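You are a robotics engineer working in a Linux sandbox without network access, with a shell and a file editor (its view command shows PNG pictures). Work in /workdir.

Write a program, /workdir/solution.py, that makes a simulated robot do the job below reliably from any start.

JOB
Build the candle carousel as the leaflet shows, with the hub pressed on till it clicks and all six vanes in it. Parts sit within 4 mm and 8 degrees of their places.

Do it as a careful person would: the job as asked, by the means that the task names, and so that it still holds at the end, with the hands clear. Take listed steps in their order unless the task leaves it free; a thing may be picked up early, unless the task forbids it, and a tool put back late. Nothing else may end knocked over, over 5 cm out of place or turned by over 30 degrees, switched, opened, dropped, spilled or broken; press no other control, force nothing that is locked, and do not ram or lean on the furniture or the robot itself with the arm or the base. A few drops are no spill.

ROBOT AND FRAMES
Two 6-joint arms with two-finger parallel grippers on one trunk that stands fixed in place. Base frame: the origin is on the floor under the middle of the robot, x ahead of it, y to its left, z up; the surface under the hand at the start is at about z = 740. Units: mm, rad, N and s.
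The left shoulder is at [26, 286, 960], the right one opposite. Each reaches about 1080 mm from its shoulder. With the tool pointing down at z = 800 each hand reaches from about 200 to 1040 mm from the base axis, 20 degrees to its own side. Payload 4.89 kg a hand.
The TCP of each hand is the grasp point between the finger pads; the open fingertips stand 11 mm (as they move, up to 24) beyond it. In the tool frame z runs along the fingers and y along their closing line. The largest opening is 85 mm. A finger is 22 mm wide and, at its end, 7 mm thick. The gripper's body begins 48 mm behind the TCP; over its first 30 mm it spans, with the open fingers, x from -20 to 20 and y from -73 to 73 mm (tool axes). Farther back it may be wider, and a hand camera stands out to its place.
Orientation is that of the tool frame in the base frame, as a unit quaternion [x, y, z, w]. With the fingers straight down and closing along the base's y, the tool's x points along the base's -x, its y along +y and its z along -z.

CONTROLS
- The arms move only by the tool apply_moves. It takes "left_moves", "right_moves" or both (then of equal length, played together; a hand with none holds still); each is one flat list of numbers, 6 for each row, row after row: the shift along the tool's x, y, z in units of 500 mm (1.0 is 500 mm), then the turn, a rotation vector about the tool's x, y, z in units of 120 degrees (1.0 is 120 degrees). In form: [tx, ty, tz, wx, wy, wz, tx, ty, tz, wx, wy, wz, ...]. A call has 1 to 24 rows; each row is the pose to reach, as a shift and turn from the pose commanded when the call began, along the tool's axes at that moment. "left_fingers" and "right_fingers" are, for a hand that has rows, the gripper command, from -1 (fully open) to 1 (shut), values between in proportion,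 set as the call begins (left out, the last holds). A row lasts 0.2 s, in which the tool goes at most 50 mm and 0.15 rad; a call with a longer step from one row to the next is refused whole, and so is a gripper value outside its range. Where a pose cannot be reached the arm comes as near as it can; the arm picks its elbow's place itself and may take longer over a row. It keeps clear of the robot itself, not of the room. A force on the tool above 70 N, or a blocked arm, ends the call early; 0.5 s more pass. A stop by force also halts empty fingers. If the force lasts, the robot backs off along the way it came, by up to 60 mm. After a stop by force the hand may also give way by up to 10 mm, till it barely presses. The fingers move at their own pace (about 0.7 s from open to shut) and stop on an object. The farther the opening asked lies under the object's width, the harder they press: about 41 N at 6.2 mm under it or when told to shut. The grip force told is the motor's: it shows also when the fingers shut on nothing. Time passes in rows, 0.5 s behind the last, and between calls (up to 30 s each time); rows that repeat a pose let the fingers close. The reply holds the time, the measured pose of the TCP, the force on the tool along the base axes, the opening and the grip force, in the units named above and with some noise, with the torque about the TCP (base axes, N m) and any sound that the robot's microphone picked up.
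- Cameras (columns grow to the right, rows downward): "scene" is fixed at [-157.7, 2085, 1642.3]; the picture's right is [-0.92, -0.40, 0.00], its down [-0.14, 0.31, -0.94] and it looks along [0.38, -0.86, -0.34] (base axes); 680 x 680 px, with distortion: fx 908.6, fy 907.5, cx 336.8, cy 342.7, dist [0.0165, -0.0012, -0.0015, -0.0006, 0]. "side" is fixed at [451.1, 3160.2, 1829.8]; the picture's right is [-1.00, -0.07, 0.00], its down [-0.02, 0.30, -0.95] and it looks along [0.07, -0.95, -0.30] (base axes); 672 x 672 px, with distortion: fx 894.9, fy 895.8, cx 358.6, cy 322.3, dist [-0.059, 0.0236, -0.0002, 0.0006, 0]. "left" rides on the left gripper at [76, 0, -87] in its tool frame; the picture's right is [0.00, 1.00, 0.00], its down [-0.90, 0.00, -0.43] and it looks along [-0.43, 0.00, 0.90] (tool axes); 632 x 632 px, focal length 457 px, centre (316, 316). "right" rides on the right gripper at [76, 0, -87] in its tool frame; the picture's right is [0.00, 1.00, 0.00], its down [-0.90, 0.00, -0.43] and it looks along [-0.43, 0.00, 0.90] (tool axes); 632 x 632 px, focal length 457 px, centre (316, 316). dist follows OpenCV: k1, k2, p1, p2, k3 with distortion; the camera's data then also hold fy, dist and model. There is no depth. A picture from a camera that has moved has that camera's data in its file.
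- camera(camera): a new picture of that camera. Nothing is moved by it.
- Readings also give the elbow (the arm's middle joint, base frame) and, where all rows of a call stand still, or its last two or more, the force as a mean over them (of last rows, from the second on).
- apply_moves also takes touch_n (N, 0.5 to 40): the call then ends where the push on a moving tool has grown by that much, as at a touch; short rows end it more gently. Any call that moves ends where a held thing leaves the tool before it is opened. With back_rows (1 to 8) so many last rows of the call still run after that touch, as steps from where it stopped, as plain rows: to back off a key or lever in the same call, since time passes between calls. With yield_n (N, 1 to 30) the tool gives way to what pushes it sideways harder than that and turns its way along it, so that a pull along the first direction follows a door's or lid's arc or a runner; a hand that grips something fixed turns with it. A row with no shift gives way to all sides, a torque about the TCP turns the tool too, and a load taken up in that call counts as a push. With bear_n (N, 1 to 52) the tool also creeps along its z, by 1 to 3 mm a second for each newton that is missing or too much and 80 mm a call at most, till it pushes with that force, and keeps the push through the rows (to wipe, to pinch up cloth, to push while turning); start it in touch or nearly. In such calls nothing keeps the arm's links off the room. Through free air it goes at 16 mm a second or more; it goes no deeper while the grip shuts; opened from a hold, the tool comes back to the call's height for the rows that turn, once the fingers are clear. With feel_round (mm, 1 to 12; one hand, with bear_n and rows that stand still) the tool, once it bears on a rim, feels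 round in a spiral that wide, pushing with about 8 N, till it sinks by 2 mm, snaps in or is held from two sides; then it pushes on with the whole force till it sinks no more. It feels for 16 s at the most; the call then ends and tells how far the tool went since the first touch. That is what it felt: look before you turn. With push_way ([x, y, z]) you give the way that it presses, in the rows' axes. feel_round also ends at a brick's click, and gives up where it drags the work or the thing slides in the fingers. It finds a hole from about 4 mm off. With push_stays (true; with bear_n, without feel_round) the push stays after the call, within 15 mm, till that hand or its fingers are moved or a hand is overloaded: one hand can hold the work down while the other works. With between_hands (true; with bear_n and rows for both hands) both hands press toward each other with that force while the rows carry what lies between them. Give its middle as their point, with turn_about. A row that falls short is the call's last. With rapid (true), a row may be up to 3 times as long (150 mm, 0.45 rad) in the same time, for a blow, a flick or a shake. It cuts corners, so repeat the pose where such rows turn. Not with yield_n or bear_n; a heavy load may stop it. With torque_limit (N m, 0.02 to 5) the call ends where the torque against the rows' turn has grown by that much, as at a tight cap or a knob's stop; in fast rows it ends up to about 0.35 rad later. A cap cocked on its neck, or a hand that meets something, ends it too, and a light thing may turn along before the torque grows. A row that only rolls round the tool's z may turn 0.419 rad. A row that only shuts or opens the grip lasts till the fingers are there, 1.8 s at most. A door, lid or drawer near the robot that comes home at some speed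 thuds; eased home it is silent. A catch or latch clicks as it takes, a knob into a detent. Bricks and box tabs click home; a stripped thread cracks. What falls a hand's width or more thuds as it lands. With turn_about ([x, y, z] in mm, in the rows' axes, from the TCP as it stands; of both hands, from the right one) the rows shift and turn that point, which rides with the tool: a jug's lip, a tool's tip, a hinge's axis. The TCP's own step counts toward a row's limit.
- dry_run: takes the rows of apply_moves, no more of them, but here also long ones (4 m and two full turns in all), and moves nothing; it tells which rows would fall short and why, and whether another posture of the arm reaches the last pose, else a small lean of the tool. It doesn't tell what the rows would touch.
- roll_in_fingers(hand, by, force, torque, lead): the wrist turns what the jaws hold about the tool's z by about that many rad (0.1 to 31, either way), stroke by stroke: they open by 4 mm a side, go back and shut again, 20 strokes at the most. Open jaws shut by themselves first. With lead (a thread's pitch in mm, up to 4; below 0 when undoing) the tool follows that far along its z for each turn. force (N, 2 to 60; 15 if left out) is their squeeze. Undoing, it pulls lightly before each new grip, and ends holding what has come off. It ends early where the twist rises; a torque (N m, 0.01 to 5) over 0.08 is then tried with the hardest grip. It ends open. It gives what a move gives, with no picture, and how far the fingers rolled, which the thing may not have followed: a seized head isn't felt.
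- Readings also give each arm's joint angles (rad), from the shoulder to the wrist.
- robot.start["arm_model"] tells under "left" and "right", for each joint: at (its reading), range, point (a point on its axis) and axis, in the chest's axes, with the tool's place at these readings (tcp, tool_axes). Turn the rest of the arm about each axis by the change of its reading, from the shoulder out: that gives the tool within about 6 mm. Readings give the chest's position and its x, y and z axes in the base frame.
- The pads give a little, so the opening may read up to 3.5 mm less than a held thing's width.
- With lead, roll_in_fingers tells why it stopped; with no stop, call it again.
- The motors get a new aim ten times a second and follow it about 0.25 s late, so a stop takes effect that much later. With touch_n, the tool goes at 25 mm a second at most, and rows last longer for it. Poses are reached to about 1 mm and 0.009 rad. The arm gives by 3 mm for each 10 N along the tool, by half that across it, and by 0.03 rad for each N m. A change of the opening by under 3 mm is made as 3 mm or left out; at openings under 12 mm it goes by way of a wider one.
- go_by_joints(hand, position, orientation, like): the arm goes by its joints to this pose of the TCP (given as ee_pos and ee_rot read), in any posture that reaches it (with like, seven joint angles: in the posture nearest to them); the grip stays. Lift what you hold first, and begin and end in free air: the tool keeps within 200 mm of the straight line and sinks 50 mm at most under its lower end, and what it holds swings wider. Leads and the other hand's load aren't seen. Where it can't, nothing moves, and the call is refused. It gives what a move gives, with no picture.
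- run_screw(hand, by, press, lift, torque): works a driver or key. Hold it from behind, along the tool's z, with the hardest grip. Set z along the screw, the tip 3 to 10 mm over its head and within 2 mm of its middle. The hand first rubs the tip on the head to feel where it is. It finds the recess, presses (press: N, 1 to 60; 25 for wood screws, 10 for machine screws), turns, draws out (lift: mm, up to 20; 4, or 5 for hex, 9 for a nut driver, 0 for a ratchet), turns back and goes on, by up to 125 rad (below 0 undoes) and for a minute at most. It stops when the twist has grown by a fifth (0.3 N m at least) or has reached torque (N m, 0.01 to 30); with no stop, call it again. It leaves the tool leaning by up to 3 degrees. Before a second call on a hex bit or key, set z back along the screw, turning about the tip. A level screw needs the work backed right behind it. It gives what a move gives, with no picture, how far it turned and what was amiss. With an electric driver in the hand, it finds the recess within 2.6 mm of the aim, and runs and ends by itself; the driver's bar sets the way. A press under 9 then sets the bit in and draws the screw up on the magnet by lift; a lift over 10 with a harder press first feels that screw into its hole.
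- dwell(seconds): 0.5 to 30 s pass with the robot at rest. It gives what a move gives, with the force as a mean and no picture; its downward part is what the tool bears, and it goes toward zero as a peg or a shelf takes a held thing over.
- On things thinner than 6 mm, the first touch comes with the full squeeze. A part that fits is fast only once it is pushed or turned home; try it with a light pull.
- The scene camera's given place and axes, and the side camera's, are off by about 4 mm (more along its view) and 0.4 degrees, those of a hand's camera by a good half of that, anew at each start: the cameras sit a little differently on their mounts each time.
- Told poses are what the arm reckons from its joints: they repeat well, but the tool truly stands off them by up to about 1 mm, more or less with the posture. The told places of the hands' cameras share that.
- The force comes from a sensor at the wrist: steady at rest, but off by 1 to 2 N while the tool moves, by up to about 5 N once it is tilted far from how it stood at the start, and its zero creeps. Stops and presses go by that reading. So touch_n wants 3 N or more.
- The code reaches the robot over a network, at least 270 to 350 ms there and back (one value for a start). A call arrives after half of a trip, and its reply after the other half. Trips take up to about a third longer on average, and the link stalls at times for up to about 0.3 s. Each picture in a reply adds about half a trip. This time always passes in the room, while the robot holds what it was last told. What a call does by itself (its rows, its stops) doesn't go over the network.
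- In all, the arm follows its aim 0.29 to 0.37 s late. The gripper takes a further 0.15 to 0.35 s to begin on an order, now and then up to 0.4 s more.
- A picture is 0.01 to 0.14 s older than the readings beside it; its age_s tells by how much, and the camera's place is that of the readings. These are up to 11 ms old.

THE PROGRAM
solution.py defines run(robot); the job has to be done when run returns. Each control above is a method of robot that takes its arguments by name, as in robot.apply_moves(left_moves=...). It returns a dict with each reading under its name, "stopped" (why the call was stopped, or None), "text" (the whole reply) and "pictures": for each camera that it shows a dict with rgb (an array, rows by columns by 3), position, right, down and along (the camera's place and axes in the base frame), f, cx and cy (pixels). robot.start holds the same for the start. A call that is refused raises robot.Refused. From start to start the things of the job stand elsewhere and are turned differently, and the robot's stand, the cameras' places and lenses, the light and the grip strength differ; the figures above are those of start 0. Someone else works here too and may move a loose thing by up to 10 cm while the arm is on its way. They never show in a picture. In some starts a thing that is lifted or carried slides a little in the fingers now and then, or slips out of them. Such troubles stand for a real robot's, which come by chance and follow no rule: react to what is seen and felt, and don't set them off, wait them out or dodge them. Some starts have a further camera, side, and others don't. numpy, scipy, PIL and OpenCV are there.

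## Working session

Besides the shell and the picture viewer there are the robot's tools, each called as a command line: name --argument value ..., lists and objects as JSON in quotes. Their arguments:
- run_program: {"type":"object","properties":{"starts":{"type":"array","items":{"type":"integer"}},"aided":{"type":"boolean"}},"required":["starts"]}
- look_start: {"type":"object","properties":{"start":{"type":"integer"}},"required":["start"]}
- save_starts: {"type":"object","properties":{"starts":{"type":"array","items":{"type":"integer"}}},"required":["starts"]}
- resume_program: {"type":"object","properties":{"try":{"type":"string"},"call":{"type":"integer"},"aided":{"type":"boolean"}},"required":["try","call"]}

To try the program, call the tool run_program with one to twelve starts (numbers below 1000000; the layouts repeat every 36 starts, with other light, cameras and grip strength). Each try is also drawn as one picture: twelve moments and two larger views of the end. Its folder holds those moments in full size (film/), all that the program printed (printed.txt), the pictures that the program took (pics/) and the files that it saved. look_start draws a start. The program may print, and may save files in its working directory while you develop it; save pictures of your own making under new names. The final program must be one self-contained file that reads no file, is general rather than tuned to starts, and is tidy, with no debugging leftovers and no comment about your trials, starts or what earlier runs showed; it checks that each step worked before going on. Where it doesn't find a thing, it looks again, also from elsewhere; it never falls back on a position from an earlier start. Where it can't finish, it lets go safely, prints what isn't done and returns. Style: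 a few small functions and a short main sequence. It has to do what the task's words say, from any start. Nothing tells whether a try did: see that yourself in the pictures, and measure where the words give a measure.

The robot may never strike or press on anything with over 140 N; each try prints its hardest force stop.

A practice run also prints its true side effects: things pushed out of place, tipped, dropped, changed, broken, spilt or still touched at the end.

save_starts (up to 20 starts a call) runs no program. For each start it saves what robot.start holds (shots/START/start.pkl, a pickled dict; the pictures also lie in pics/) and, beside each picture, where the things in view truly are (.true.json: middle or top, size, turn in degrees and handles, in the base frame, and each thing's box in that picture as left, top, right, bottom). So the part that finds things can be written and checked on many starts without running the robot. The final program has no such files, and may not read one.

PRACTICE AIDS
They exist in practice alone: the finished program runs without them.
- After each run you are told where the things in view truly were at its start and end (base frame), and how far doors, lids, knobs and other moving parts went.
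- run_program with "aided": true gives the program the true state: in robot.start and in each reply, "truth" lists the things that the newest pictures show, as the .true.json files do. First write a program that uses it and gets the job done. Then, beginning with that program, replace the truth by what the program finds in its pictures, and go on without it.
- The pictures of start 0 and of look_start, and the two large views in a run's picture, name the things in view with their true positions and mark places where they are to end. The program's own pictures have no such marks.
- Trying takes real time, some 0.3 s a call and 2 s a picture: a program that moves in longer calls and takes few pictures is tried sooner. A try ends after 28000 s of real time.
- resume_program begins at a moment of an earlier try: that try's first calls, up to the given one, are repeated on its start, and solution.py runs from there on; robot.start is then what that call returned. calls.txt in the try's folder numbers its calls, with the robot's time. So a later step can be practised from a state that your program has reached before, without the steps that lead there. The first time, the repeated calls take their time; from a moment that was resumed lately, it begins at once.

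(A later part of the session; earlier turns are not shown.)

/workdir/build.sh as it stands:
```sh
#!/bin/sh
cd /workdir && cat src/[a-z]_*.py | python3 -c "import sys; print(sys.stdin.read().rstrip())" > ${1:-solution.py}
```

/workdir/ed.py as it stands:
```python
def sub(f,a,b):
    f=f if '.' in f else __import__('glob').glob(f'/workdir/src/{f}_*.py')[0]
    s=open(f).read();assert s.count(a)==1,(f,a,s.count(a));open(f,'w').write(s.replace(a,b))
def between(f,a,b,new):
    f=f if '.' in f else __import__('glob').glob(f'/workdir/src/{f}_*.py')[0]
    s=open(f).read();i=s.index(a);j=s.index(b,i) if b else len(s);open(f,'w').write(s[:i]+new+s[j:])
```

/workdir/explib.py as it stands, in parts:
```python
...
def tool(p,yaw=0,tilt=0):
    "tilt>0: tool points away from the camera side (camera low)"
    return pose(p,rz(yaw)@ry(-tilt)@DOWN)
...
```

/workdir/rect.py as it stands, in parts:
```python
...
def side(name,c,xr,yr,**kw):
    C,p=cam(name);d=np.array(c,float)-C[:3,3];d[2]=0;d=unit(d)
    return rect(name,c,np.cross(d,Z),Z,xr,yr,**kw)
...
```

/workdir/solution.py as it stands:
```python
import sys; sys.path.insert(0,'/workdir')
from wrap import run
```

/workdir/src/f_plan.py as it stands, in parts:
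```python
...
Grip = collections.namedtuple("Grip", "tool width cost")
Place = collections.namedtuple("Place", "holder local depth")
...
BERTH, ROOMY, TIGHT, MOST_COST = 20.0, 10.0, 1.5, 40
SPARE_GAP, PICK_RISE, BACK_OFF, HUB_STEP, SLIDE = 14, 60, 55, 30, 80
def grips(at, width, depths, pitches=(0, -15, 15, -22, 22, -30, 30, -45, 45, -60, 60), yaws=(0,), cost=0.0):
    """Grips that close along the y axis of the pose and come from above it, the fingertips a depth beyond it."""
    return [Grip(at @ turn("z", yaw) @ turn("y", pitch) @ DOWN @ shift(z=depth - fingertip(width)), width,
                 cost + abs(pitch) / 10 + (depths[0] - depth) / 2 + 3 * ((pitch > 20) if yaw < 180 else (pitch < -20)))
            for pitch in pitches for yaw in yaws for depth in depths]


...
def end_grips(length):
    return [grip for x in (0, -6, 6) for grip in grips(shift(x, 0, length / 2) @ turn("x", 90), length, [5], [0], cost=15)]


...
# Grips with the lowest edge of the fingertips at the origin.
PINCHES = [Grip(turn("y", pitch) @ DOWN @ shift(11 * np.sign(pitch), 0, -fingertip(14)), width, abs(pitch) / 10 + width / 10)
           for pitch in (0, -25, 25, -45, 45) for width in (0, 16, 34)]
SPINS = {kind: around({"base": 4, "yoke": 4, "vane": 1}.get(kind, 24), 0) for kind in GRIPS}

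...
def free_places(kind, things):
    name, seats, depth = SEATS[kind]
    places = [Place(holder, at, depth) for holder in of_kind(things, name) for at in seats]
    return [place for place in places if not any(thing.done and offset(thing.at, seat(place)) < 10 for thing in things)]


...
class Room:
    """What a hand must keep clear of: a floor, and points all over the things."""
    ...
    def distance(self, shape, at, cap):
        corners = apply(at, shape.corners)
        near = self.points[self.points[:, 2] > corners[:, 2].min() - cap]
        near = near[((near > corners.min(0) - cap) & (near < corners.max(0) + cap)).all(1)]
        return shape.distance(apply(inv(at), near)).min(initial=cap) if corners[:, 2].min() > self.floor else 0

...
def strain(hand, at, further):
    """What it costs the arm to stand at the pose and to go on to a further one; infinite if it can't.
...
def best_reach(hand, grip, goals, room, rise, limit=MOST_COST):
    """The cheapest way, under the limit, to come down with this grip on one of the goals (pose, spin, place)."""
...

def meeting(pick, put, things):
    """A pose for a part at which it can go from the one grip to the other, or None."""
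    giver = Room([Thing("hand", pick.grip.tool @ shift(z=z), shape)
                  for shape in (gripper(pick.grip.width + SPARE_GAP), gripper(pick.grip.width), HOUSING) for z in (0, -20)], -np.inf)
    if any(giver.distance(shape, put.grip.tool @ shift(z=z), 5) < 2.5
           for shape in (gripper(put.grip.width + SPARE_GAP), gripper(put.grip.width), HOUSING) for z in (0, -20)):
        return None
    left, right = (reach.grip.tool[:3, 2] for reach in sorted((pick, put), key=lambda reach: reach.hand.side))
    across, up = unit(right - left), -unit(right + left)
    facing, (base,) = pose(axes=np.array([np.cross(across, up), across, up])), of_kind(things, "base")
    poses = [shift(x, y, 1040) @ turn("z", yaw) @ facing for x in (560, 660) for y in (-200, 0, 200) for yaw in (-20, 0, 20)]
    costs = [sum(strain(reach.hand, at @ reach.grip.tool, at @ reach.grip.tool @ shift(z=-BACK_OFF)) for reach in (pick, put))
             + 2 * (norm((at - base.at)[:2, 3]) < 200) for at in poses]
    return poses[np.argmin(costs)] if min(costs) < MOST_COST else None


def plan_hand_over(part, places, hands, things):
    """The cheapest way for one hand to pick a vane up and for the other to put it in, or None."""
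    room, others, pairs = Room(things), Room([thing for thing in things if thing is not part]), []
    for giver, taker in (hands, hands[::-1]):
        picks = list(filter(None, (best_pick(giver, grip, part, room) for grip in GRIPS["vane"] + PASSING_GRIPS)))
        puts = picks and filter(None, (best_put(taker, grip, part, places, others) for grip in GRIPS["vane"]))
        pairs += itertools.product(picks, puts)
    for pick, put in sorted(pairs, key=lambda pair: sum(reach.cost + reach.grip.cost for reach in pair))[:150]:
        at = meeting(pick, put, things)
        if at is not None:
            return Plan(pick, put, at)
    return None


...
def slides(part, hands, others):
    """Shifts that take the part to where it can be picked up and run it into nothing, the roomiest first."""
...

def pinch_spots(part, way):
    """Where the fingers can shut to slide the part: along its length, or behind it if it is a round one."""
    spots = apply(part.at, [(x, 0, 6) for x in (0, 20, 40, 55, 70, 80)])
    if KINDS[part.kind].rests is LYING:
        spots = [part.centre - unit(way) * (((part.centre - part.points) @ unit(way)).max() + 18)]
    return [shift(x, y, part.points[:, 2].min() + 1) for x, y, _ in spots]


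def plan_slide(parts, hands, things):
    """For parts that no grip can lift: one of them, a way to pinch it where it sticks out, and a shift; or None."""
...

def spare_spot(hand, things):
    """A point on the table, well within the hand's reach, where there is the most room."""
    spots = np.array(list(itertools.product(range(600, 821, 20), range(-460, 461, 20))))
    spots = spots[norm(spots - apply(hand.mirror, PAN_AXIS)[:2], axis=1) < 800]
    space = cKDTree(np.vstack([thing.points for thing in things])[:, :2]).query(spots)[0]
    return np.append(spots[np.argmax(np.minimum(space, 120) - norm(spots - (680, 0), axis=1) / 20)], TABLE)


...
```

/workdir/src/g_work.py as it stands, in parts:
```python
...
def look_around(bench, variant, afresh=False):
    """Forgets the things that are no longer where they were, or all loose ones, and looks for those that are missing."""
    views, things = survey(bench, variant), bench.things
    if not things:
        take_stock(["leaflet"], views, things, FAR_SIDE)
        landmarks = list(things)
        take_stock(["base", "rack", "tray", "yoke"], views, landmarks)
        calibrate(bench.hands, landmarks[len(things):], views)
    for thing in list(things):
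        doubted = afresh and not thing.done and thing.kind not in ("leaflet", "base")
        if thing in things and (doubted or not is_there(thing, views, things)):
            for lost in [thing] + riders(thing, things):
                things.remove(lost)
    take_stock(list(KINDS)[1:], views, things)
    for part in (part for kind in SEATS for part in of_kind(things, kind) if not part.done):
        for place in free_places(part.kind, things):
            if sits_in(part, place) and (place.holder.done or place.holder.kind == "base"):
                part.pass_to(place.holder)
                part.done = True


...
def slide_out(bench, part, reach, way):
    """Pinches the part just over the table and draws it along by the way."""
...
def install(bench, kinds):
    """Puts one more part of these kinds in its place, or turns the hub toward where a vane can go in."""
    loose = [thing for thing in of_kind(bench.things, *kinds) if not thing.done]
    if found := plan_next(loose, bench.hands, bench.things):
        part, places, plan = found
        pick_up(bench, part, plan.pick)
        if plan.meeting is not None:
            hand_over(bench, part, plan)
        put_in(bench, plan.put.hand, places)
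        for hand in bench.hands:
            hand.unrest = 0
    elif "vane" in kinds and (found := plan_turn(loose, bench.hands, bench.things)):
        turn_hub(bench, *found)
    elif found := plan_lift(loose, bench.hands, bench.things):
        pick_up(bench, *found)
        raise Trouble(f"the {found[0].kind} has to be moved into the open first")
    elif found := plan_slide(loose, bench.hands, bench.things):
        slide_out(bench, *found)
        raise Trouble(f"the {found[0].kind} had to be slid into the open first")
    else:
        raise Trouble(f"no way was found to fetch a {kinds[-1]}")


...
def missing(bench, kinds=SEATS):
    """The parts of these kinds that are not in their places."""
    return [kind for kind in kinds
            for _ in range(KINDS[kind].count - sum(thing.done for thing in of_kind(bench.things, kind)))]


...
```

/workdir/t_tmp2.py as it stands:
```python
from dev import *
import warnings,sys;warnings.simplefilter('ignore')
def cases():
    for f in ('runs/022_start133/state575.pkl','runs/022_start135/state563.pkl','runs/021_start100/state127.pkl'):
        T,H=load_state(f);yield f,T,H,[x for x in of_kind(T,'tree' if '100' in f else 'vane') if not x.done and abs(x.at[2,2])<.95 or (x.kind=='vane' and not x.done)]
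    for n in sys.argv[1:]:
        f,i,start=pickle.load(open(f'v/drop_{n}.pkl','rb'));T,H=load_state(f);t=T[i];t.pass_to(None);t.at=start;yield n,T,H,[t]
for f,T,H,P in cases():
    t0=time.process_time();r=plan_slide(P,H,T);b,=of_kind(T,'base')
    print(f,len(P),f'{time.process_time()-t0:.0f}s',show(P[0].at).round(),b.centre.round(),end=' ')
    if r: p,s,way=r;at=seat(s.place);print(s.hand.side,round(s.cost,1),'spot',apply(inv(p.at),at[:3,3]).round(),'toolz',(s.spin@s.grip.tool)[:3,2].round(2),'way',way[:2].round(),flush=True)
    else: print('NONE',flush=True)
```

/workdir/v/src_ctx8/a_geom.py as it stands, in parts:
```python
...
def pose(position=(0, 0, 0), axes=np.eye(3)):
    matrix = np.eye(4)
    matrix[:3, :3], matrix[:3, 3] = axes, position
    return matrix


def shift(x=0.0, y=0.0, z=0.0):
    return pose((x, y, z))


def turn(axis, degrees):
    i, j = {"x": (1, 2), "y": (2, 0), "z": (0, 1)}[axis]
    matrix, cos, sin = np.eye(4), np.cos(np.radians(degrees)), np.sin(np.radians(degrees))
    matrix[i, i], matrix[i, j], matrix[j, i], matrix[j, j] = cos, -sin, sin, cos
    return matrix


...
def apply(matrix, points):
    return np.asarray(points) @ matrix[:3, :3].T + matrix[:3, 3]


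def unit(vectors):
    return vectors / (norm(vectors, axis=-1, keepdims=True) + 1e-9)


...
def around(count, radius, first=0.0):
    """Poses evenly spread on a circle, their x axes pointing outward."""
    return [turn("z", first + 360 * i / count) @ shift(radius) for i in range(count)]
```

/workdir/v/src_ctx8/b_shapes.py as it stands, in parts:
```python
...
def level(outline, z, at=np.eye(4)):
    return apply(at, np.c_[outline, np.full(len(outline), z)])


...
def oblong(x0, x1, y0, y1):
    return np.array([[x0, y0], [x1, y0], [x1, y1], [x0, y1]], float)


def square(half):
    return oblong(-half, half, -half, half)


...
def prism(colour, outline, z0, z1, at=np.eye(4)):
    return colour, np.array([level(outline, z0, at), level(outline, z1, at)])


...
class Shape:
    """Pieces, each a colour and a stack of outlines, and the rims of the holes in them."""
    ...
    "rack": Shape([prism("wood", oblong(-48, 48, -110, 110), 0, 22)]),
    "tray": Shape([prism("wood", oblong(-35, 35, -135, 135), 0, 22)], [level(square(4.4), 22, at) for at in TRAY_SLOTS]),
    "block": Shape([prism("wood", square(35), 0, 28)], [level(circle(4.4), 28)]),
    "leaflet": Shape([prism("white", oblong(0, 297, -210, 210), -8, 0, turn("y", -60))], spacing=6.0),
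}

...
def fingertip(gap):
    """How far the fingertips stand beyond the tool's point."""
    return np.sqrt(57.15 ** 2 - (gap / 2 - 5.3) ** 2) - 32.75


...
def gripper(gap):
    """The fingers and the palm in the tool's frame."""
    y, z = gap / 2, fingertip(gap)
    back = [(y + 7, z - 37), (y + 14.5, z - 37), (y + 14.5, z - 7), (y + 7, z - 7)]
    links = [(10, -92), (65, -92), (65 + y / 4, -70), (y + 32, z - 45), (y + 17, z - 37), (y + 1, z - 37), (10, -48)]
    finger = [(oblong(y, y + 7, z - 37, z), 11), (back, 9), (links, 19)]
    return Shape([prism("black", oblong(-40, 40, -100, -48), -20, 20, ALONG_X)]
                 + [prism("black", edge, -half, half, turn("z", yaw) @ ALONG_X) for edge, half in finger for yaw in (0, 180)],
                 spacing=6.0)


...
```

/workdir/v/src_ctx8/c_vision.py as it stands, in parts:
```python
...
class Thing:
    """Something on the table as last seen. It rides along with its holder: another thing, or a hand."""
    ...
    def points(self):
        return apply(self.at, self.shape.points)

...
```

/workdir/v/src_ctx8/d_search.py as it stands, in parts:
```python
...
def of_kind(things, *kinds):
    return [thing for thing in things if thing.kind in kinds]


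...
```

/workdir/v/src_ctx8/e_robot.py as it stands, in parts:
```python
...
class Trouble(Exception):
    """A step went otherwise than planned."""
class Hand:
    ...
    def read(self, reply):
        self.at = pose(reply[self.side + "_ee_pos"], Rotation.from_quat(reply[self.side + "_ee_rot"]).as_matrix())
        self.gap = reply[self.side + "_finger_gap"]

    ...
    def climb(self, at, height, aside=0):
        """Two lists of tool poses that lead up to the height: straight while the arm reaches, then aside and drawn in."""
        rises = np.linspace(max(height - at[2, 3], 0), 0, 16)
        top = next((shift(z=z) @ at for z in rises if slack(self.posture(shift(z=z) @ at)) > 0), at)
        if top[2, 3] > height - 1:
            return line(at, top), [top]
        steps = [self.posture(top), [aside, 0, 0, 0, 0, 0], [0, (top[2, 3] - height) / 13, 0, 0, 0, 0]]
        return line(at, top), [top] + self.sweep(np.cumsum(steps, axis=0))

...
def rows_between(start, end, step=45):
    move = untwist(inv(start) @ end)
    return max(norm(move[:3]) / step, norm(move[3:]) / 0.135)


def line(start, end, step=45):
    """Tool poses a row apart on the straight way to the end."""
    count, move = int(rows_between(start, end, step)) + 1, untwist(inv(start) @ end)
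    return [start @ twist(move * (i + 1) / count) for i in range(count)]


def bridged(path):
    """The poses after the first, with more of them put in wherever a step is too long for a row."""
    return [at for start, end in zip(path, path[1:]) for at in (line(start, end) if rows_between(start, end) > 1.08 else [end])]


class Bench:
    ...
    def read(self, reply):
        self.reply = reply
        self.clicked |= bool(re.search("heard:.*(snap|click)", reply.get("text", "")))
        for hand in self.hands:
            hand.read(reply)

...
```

```bash
cd /workdir && cp -r src v/src_ctx9 && echo '{"troubles":14}' > opt.json && cat ed.py && python3 - <<'EOF'
from ed import sub, between
# shapes
sub('b','''    "tray": Shape([prism("wood", oblong(-35, 35, -135, 135), 0, 22)], [level(square(4.4), 22, at) for at in TRAY_SLOTS]),
''','''    "tray": Shape(
        [prism("wood", oblong(-35, 35, -135, 135), 0, 22)],
        [level(square(4.4), 22, at) for at in TRAY_SLOTS]),
''')
sub('b','''    return Shape([prism("black", oblong(-40, 40, -100, -48), -20, 20, ALONG_X)]
                 + [prism("black", edge, -half, half, turn("z", yaw) @ ALONG_X) for edge, half in finger for yaw in (0, 180)],
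                 spacing=6.0)
''','''    pair = [prism("black", edge, -half, half, turn("z", yaw) @ ALONG_X) for edge, half in finger for yaw in (0, 180)]
    return Shape([prism("black", oblong(-40, 40, -100, -48), -20, 20, ALONG_X)] + pair, spacing=6.0)
''')
# arms
sub('e','"""Two lists of tool poses that lead up to the height: straight while the arm reaches, then aside and drawn in."""',
        '"""Two lists of tool poses up to the height: straight while the arm reaches, then aside and drawn in."""')
sub('e','''    return [at for start, end in zip(path, path[1:]) for at in (line(start, end) if rows_between(start, end) > 1.08 else [end])]
''','''    return [at for start, end in zip(path, path[1:])
            for at in (line(start, end) if rows_between(start, end) > 1.08 else [end])]
''')
# planning
sub('f','''    return [grip for x in (0, -6, 6) for grip in grips(shift(x, 0, length / 2) @ turn("x", 90), length, [5], [0], cost=15)]
''','''    """Grips from end to end of a part that lies on its side."""
    return [grip for x in (0, -6, 6)
            for grip in grips(shift(x, 0, length / 2) @ turn("x", 90), length, [5], [0], cost=15)]
''')
sub('f','''PINCHES = [Grip(turn("y", pitch) @ DOWN @ shift(11 * np.sign(pitch), 0, -fingertip(14)), width, abs(pitch) / 10 + width / 10)
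           for pitch in (0, -25, 25, -45, 45) for width in (0, 16, 34)]
''','''PINCHES = [Grip(turn("y", pitch) @ DOWN @ shift(11 * np.sign(pitch), 0, -fingertip(14)), width,
                (abs(pitch) + width) / 10) for pitch in (0, -25, 25, -45, 45) for width in (0, 16, 34)]
''')
between('f','def meeting(pick, put, things):','def plan_hand_over','''def meeting(pick, put, things):
    """A pose for a part at which it can go from the one grip to the other, or None."""
    def swept(grip):
        shapes = gripper(grip.width + SPARE_GAP), gripper(grip.width), HOUSING
        return [Thing("hand", grip.tool @ shift(z=z), shape) for shape in shapes for z in (0, -20)]

    def cost(at):
        return 2 * (norm((at - base.at)[:2, 3]) < 200) + sum(
            strain(each.hand, at @ each.grip.tool, at @ each.grip.tool @ shift(z=-BACK_OFF)) for each in (pick, put))

    giver, (base,) = Room(swept(pick.grip), -np.inf), of_kind(things, "base")
    if any(giver.distance(taker.shape, taker.at, 5) < 2.5 for taker in swept(put.grip)):
        return None
    left, right = (reach.grip.tool[:3, 2] for reach in sorted((pick, put), key=lambda reach: reach.hand.side))
    across, up = unit(right - left), -unit(right + left)
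    facing = pose(axes=np.array([np.cross(across, up), across, up]))
    best = min((shift(x, y, 1040) @ turn("z", yaw) @ facing
                for x in (560, 660) for y in (-200, 0, 200) for yaw in (-20, 0, 20)), key=cost)
    return best if cost(best) < MOST_COST else None


''')
between('f','def pinch_spots(part, way):','def spare_spot','''def plan_slide(vanes, hands, things):
    """For vanes that no grip can lift: one of them, a way to pinch it where it sticks out, and a shift; or None."""
    for vane in vanes:
        others, found = [thing for thing in things if thing is not vane], []
        room, later, floor = Room(things), Room(others), vane.points[:, 2].min()
        spots = [shift(x, y, floor + 1) for x, y, _ in apply(vane.at, [(x, 0, 6) for x in (0, 20, 40, 55, 70, 80)])]
        for way in slides(vane, hands, others):
            for hand, grip, spot in itertools.product(hands, PINCHES, spots):
                goals = [(spot, spin, Place(None, spot, 0)) for spin in around(12, 0)]
                reach = best_reach(hand, grip, goals, room, PICK_RISE)
                if reach and best_reach(hand, grip, [(pose(way) @ spot, reach.spin, None)], later, PICK_RISE):
                    found.append((reach.cost + grip.cost, vane, reach, way))
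            if found:
                return min(found, key=lambda each: each[0])[1:]
    return None


''')
sub('g','"""Forgets the things that are no longer where they were, or all loose ones, and looks for those that are missing."""',
        '"""Forgets the things that are no longer where they were, or all loose ones, and looks for the missing ones."""')
sub('g','''    loose = [thing for thing in of_kind(bench.things, *kinds) if not thing.done]
    if found''','''    loose = [thing for thing in of_kind(bench.things, *kinds) if not thing.done]
    if not loose or not free_places(kinds[-1], bench.things):
        raise Trouble(f"no {missing(bench, kinds)[0]} or no place for it was seen")
    if found''')
sub('g','''    elif found := plan_slide(loose, bench.hands, bench.things):
        slide_out(bench, *found)
        raise Trouble(f"the {found[0].kind} had to be slid into the open first")
    else:
        raise Trouble(f"no way was found to fetch a {kinds[-1]}")''','''    elif "vane" in kinds and (found := plan_slide(loose, bench.hands, bench.things)):
        slide_out(bench, *found)
        raise Trouble("a vane had to be slid into the open first")
    else:
        raise Trouble(f"no way was found to fetch a {loose[0].kind}")''')
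EOF
awk 'length > 120 {print FILENAME": "FNR": "length}' src/*.py; sed -n '/^def meeting/,/^def plan_next/p' src/f_plan.py; cat t_sim.py | head -70
```

```text
def sub(f,a,b):
    f=f if '.' in f else __import__('glob').glob(f'/workdir/src/{f}_*.py')[0]
    s=open(f).read();assert s.count(a)==1,(f,a,s.count(a));open(f,'w').write(s.replace(a,b))
def between(f,a,b,new):
    f=f if '.' in f else __import__('glob').glob(f'/workdir/src/{f}_*.py')[0]
    s=open(f).read();i=s.index(a);j=s.index(b,i) if b else len(s);open(f,'w').write(s[:i]+new+s[j:])
def meeting(pick, put, things):
    """A pose for a part at which it can go from the one grip to the other, or None."""
    def swept(grip):
        shapes = gripper(grip.width + SPARE_GAP), gripper(grip.width), HOUSING
        return [Thing("hand", grip.tool @ shift(z=z), shape) for shape in shapes for z in (0, -20)]

    def cost(at):
        return 2 * (norm((at - base.at)[:2, 3]) < 200) + sum(
            strain(each.hand, at @ each.grip.tool, at @ each.grip.tool @ shift(z=-BACK_OFF)) for each in (pick, put))

    giver, (base,) = Room(swept(pick.grip), -np.inf), of_kind(things, "base")
    if any(giver.distance(taker.shape, taker.at, 5) < 2.5 for taker in swept(put.grip)):
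        return None
    left, right = (reach.grip.tool[:3, 2] for reach in sorted((pick, put), key=lambda reach: reach.hand.side))
    across, up = unit(right - left), -unit(right + left)
    facing = pose(axes=np.array([np.cross(across, up), across, up]))
    best = min((shift(x, y, 1040) @ turn("z", yaw) @ facing
                for x in (560, 660) for y in (-200, 0, 200) for yaw in (-20, 0, 20)), key=cost)
    return best if cost(best) < MOST_COST else None


def plan_hand_over(part, places, hands, things):
    """The cheapest way for one hand to pick a vane up and for the other to put it in, or None."""
    room, others, pairs = Room(things), Room([thing for thing in things if thing is not part]), []
    for giver, taker in (hands, hands[::-1]):
        picks = list(filter(None, (best_pick(giver, grip, part, room) for grip in GRIPS["vane"] + PASSING_GRIPS)))
        puts = picks and filter(None, (best_put(taker, grip, part, places, others) for grip in GRIPS["vane"]))
        pairs += itertools.product(picks, puts)
    for pick, put in sorted(pairs, key=lambda pair: sum(reach.cost + reach.grip.cost for reach in pair))[:150]:
        at = meeting(pick, put, things)
        if at is not None:
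            return Plan(pick, put, at)
    return None


def plan_next(parts, hands, things):
"""Offline kinematic run of the whole sequence: no vision, all moves succeed. Prints plans and tight spots on the routes."""
from dev import *
import sys
import dev;G=vars(dev)
class Fake(Bench):
    def __init__(s,things):
        s.hands=[Hand(n) for n in SIDES];s.things=things;s.t=0;s.out=[]
        for h in s.hands: h.at=h.downward(720,480,1085,90);h.gap=85;h.weight=0
    def play(s,paths,gap=None,**o):
        for h,p in paths.items():
            for a,b in zip([h.at]+p,p):
                m=untwist(inv(a)@b)
                if norm(m[:3])>49.9 or norm(m[3:])>.149: s.out.append(f'LONGROW{norm(m[:3]):.0f}/{norm(m[3:]):.2f}')
            if min(slack(h.posture(a)) for a in p)<-4.5: s.out.append(f'LIMIT{min(slack(h.posture(a)) for a in p):.0f}')
            if gap is not None: h.gap=min(gap,85) or s.width
            if s.travelling:
                room=Room(s.around(h,h.load));q=[x for a,b in zip([h.at]+p,p) for x in line(a,b,15)]
                c=min(room.clearance(h,a,h.gap) for a in q)
                l=min(room.distance(h.load.shape,a@h.load.local,10) for a in q) if h.load else 10
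                if min(c,l)<3: s.out.append(f'TIGHT({h.load.kind if h.load else "-"} {c:.0f} {l:.0f})')
            h.at=p[-1]
        s.t+=.2*len(p)+.9
        if o.get('step')==2.5 or o.get('touch_n')==4: pass
    def look(s,h): return h
    travelling=False
def wrapf(name,f):
    old=G[name];G[name]=lambda *a,**k:f(old,*a,**k)
def trav(old,b,*a):
    b.travelling=True;old(b,*a);b.travelling=False
wrapf('travel',trav)
def gr(old,b,part,reach,*a): b.width=reach.grip.width;return old(b,part,reach,*a)
wrapf('grasp',gr)
def check_on(*a): pass

def measure_load(*a): pass
def lower_in(b,reach,nudge):
    reach.hand.at=seating(reach);b.t+=8
    g=reach.grip;c=reach.cost
    if c>9 or reach.hand.load.kind=='vane': b.out.append(f"{reach.hand.load.kind[:2]}{reach.hand.side[0].upper()}{round(np.degrees(np.arctan2(g.tool[2,0],-g.tool[2,2])))}:{c:.0f}")
    return True
def look_around(b,v): b.things.append(BASE[0])
BASE=[]
G.update(is_there=lambda *a:True,follow_spin=check_on,look_around=look_around,check_on=check_on,measure_load=measure_load,lower_in=lower_in)
def ho(old,b,part,plan): b.out.append(f'H{plan.pick.grip.width}:{plan.pick.cost:.0f}>');old(b,part,plan)
wrapf('hand_over',ho)
def th(old,b,v,r,d): b.out.append(f'TURN{d}{r.hand.side[0]}:{r.cost:.0f}');old(b,v,r,d)
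wrapf('turn_hub',th)
def sd(old,b,hand):
    b.out.append('SETDOWN');park(b,b.other(hand));O=b.around(hand,hand.load);spot=spare_spot(hand,O);r=plan_set_down(hand,spot,b.hands,O)
    if r: carry(b,r);hand.at=seating(r)
    else: b.out.append('NOWAY');tool=hand.downward(0,0,950);G['travel'](b,hand,shift(*(spot-apply(tool@hand.load.local,hand.load.shape.centre))[:2],0)@tool);hand.at=shift(z=TABLE-hand.load.points[:,2].min())@hand.at
    let_go(b,hand)
wrapf('set_down',sd)
def load(s):
    T=[Thing(k,a) for k,a,h in pickle.load(open(f'/workdir/v/layout{s}.pkl','rb'))]
    for t in T: put_on_table(t)
    return T
if __name__=='__main__':
  for s in map(int,sys.argv[1:]):
    b=Fake(load(s));t0=time.time();BASE[:]=of_kind(b.things,'base')
    try:
        G['draw_base_nearer'](b)
        for kinds in STEPS:
            for i in range(30):
                if missing(b,kinds):
                    try: G['install'](b,kinds)
                    except Trouble as e:
                        if 'open' not in str(e) or b.out.count('SETDOWN')>3: raise
                        free_hands(b)
        for h in b.hands: park(b,h)
```

```bash
cd /workdir && export OMP_NUM_THREADS=1 OPENBLAS_NUM_THREADS=1 && (timeout 500 python3 t_sim.py 0 6 11 12 > /tmp/a.txt 2>&1 &  timeout 500 python3 t_sim.py 30 19 23 10 > /tmp/b.txt 2>&1; wait); cat /tmp/a.txt /tmp/b.txt | cut -c1-300; timeout 200 python3 t_tmp2.py 2>&1 | tail -8 | cut -c1-200
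```

```text
0 [752.   7.] 36s cpu 603s H8:6> vaR0:2 H27:2> vaR15:3 H27:2> vaR15:6 vaL0:5 vaL0:5 TURN30l:5 vaL0:6
6 [689. -88.] 40s cpu 606s H27:2> vaR15:2 H27:2> vaR15:3 vaL0:2 vaR0:4 vaR0:5 SETDOWN H27:1> vaR15:6
11 [704.  21.] 65s cpu 642s H27:2> vaR15:3 H8:6> vaR0:2 H8:6> vaR0:5 vaL0:3 vaL0:5 SETDOWN H8:6> vaL0:7
12 [750.  -9.] 45s cpu 577s H8:6> vaR0:2 H27:2> vaL15:3 vaL0:3 vaL0:5 vaL0:5 SETDOWN H27:1> vaR15:6
30 [780. -66.] 101s cpu 611s H27:2> vaR15:3 H8:6> vaR0:2 vaR0:3 vaL0:7 vaL-15:8 SETDOWN TURN30r:5 H8:6> vaL-15:9
19 [800.  38.] 29s cpu 583s H8:6> vaL0:3 H27:1> vaR15:4 H8:6> vaR15:6 vaL0:6 vaL-15:6 vaL-15:7
23 [801. -61.] 27s cpu 542s H27:2> vaR15:3 H8:6> vaL15:3 vaR0:5 vaR0:6 vaR0:6 vaR-15:7
10 [854.  56.] 33s cpu 573s H8:6> vaR15:4 vaL0:5 vaL0:7 vaL-15:6 vaL-15:9 TURN30l:5 vaL15:5
runs/022_start133/state575.pkl 1 22s [601.  22. 754. 162.   0.  33.] [633. -83. 762.] left 6.5 spot [80. -2. 12.] toolz [-0.61 -0.35 -0.71] way [ 0. 80.]
runs/022_start135/state563.pkl 1 25s [621.  40. 800. 145.  31. 118.] [655. -16. 762.] left 5.1 spot [86. -6. 15.] toolz [ 0.21 -0.37 -0.91] way [ 0. 80.]
runs/021_start100/state127.pkl 1 6s [ 945.  -34.  758. -175.   78. -132.] [772.  37. 762.] right 5.9 spot [18. -1. -2.] toolz [ 0.21  0.37 -0.91] way [ -0. -80.]
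```

```bash
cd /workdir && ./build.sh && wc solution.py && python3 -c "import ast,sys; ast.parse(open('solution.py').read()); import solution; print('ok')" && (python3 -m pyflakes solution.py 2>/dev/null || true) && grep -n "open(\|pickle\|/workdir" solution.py
```

```text
 1593  9868 77557 solution.py
ok
```

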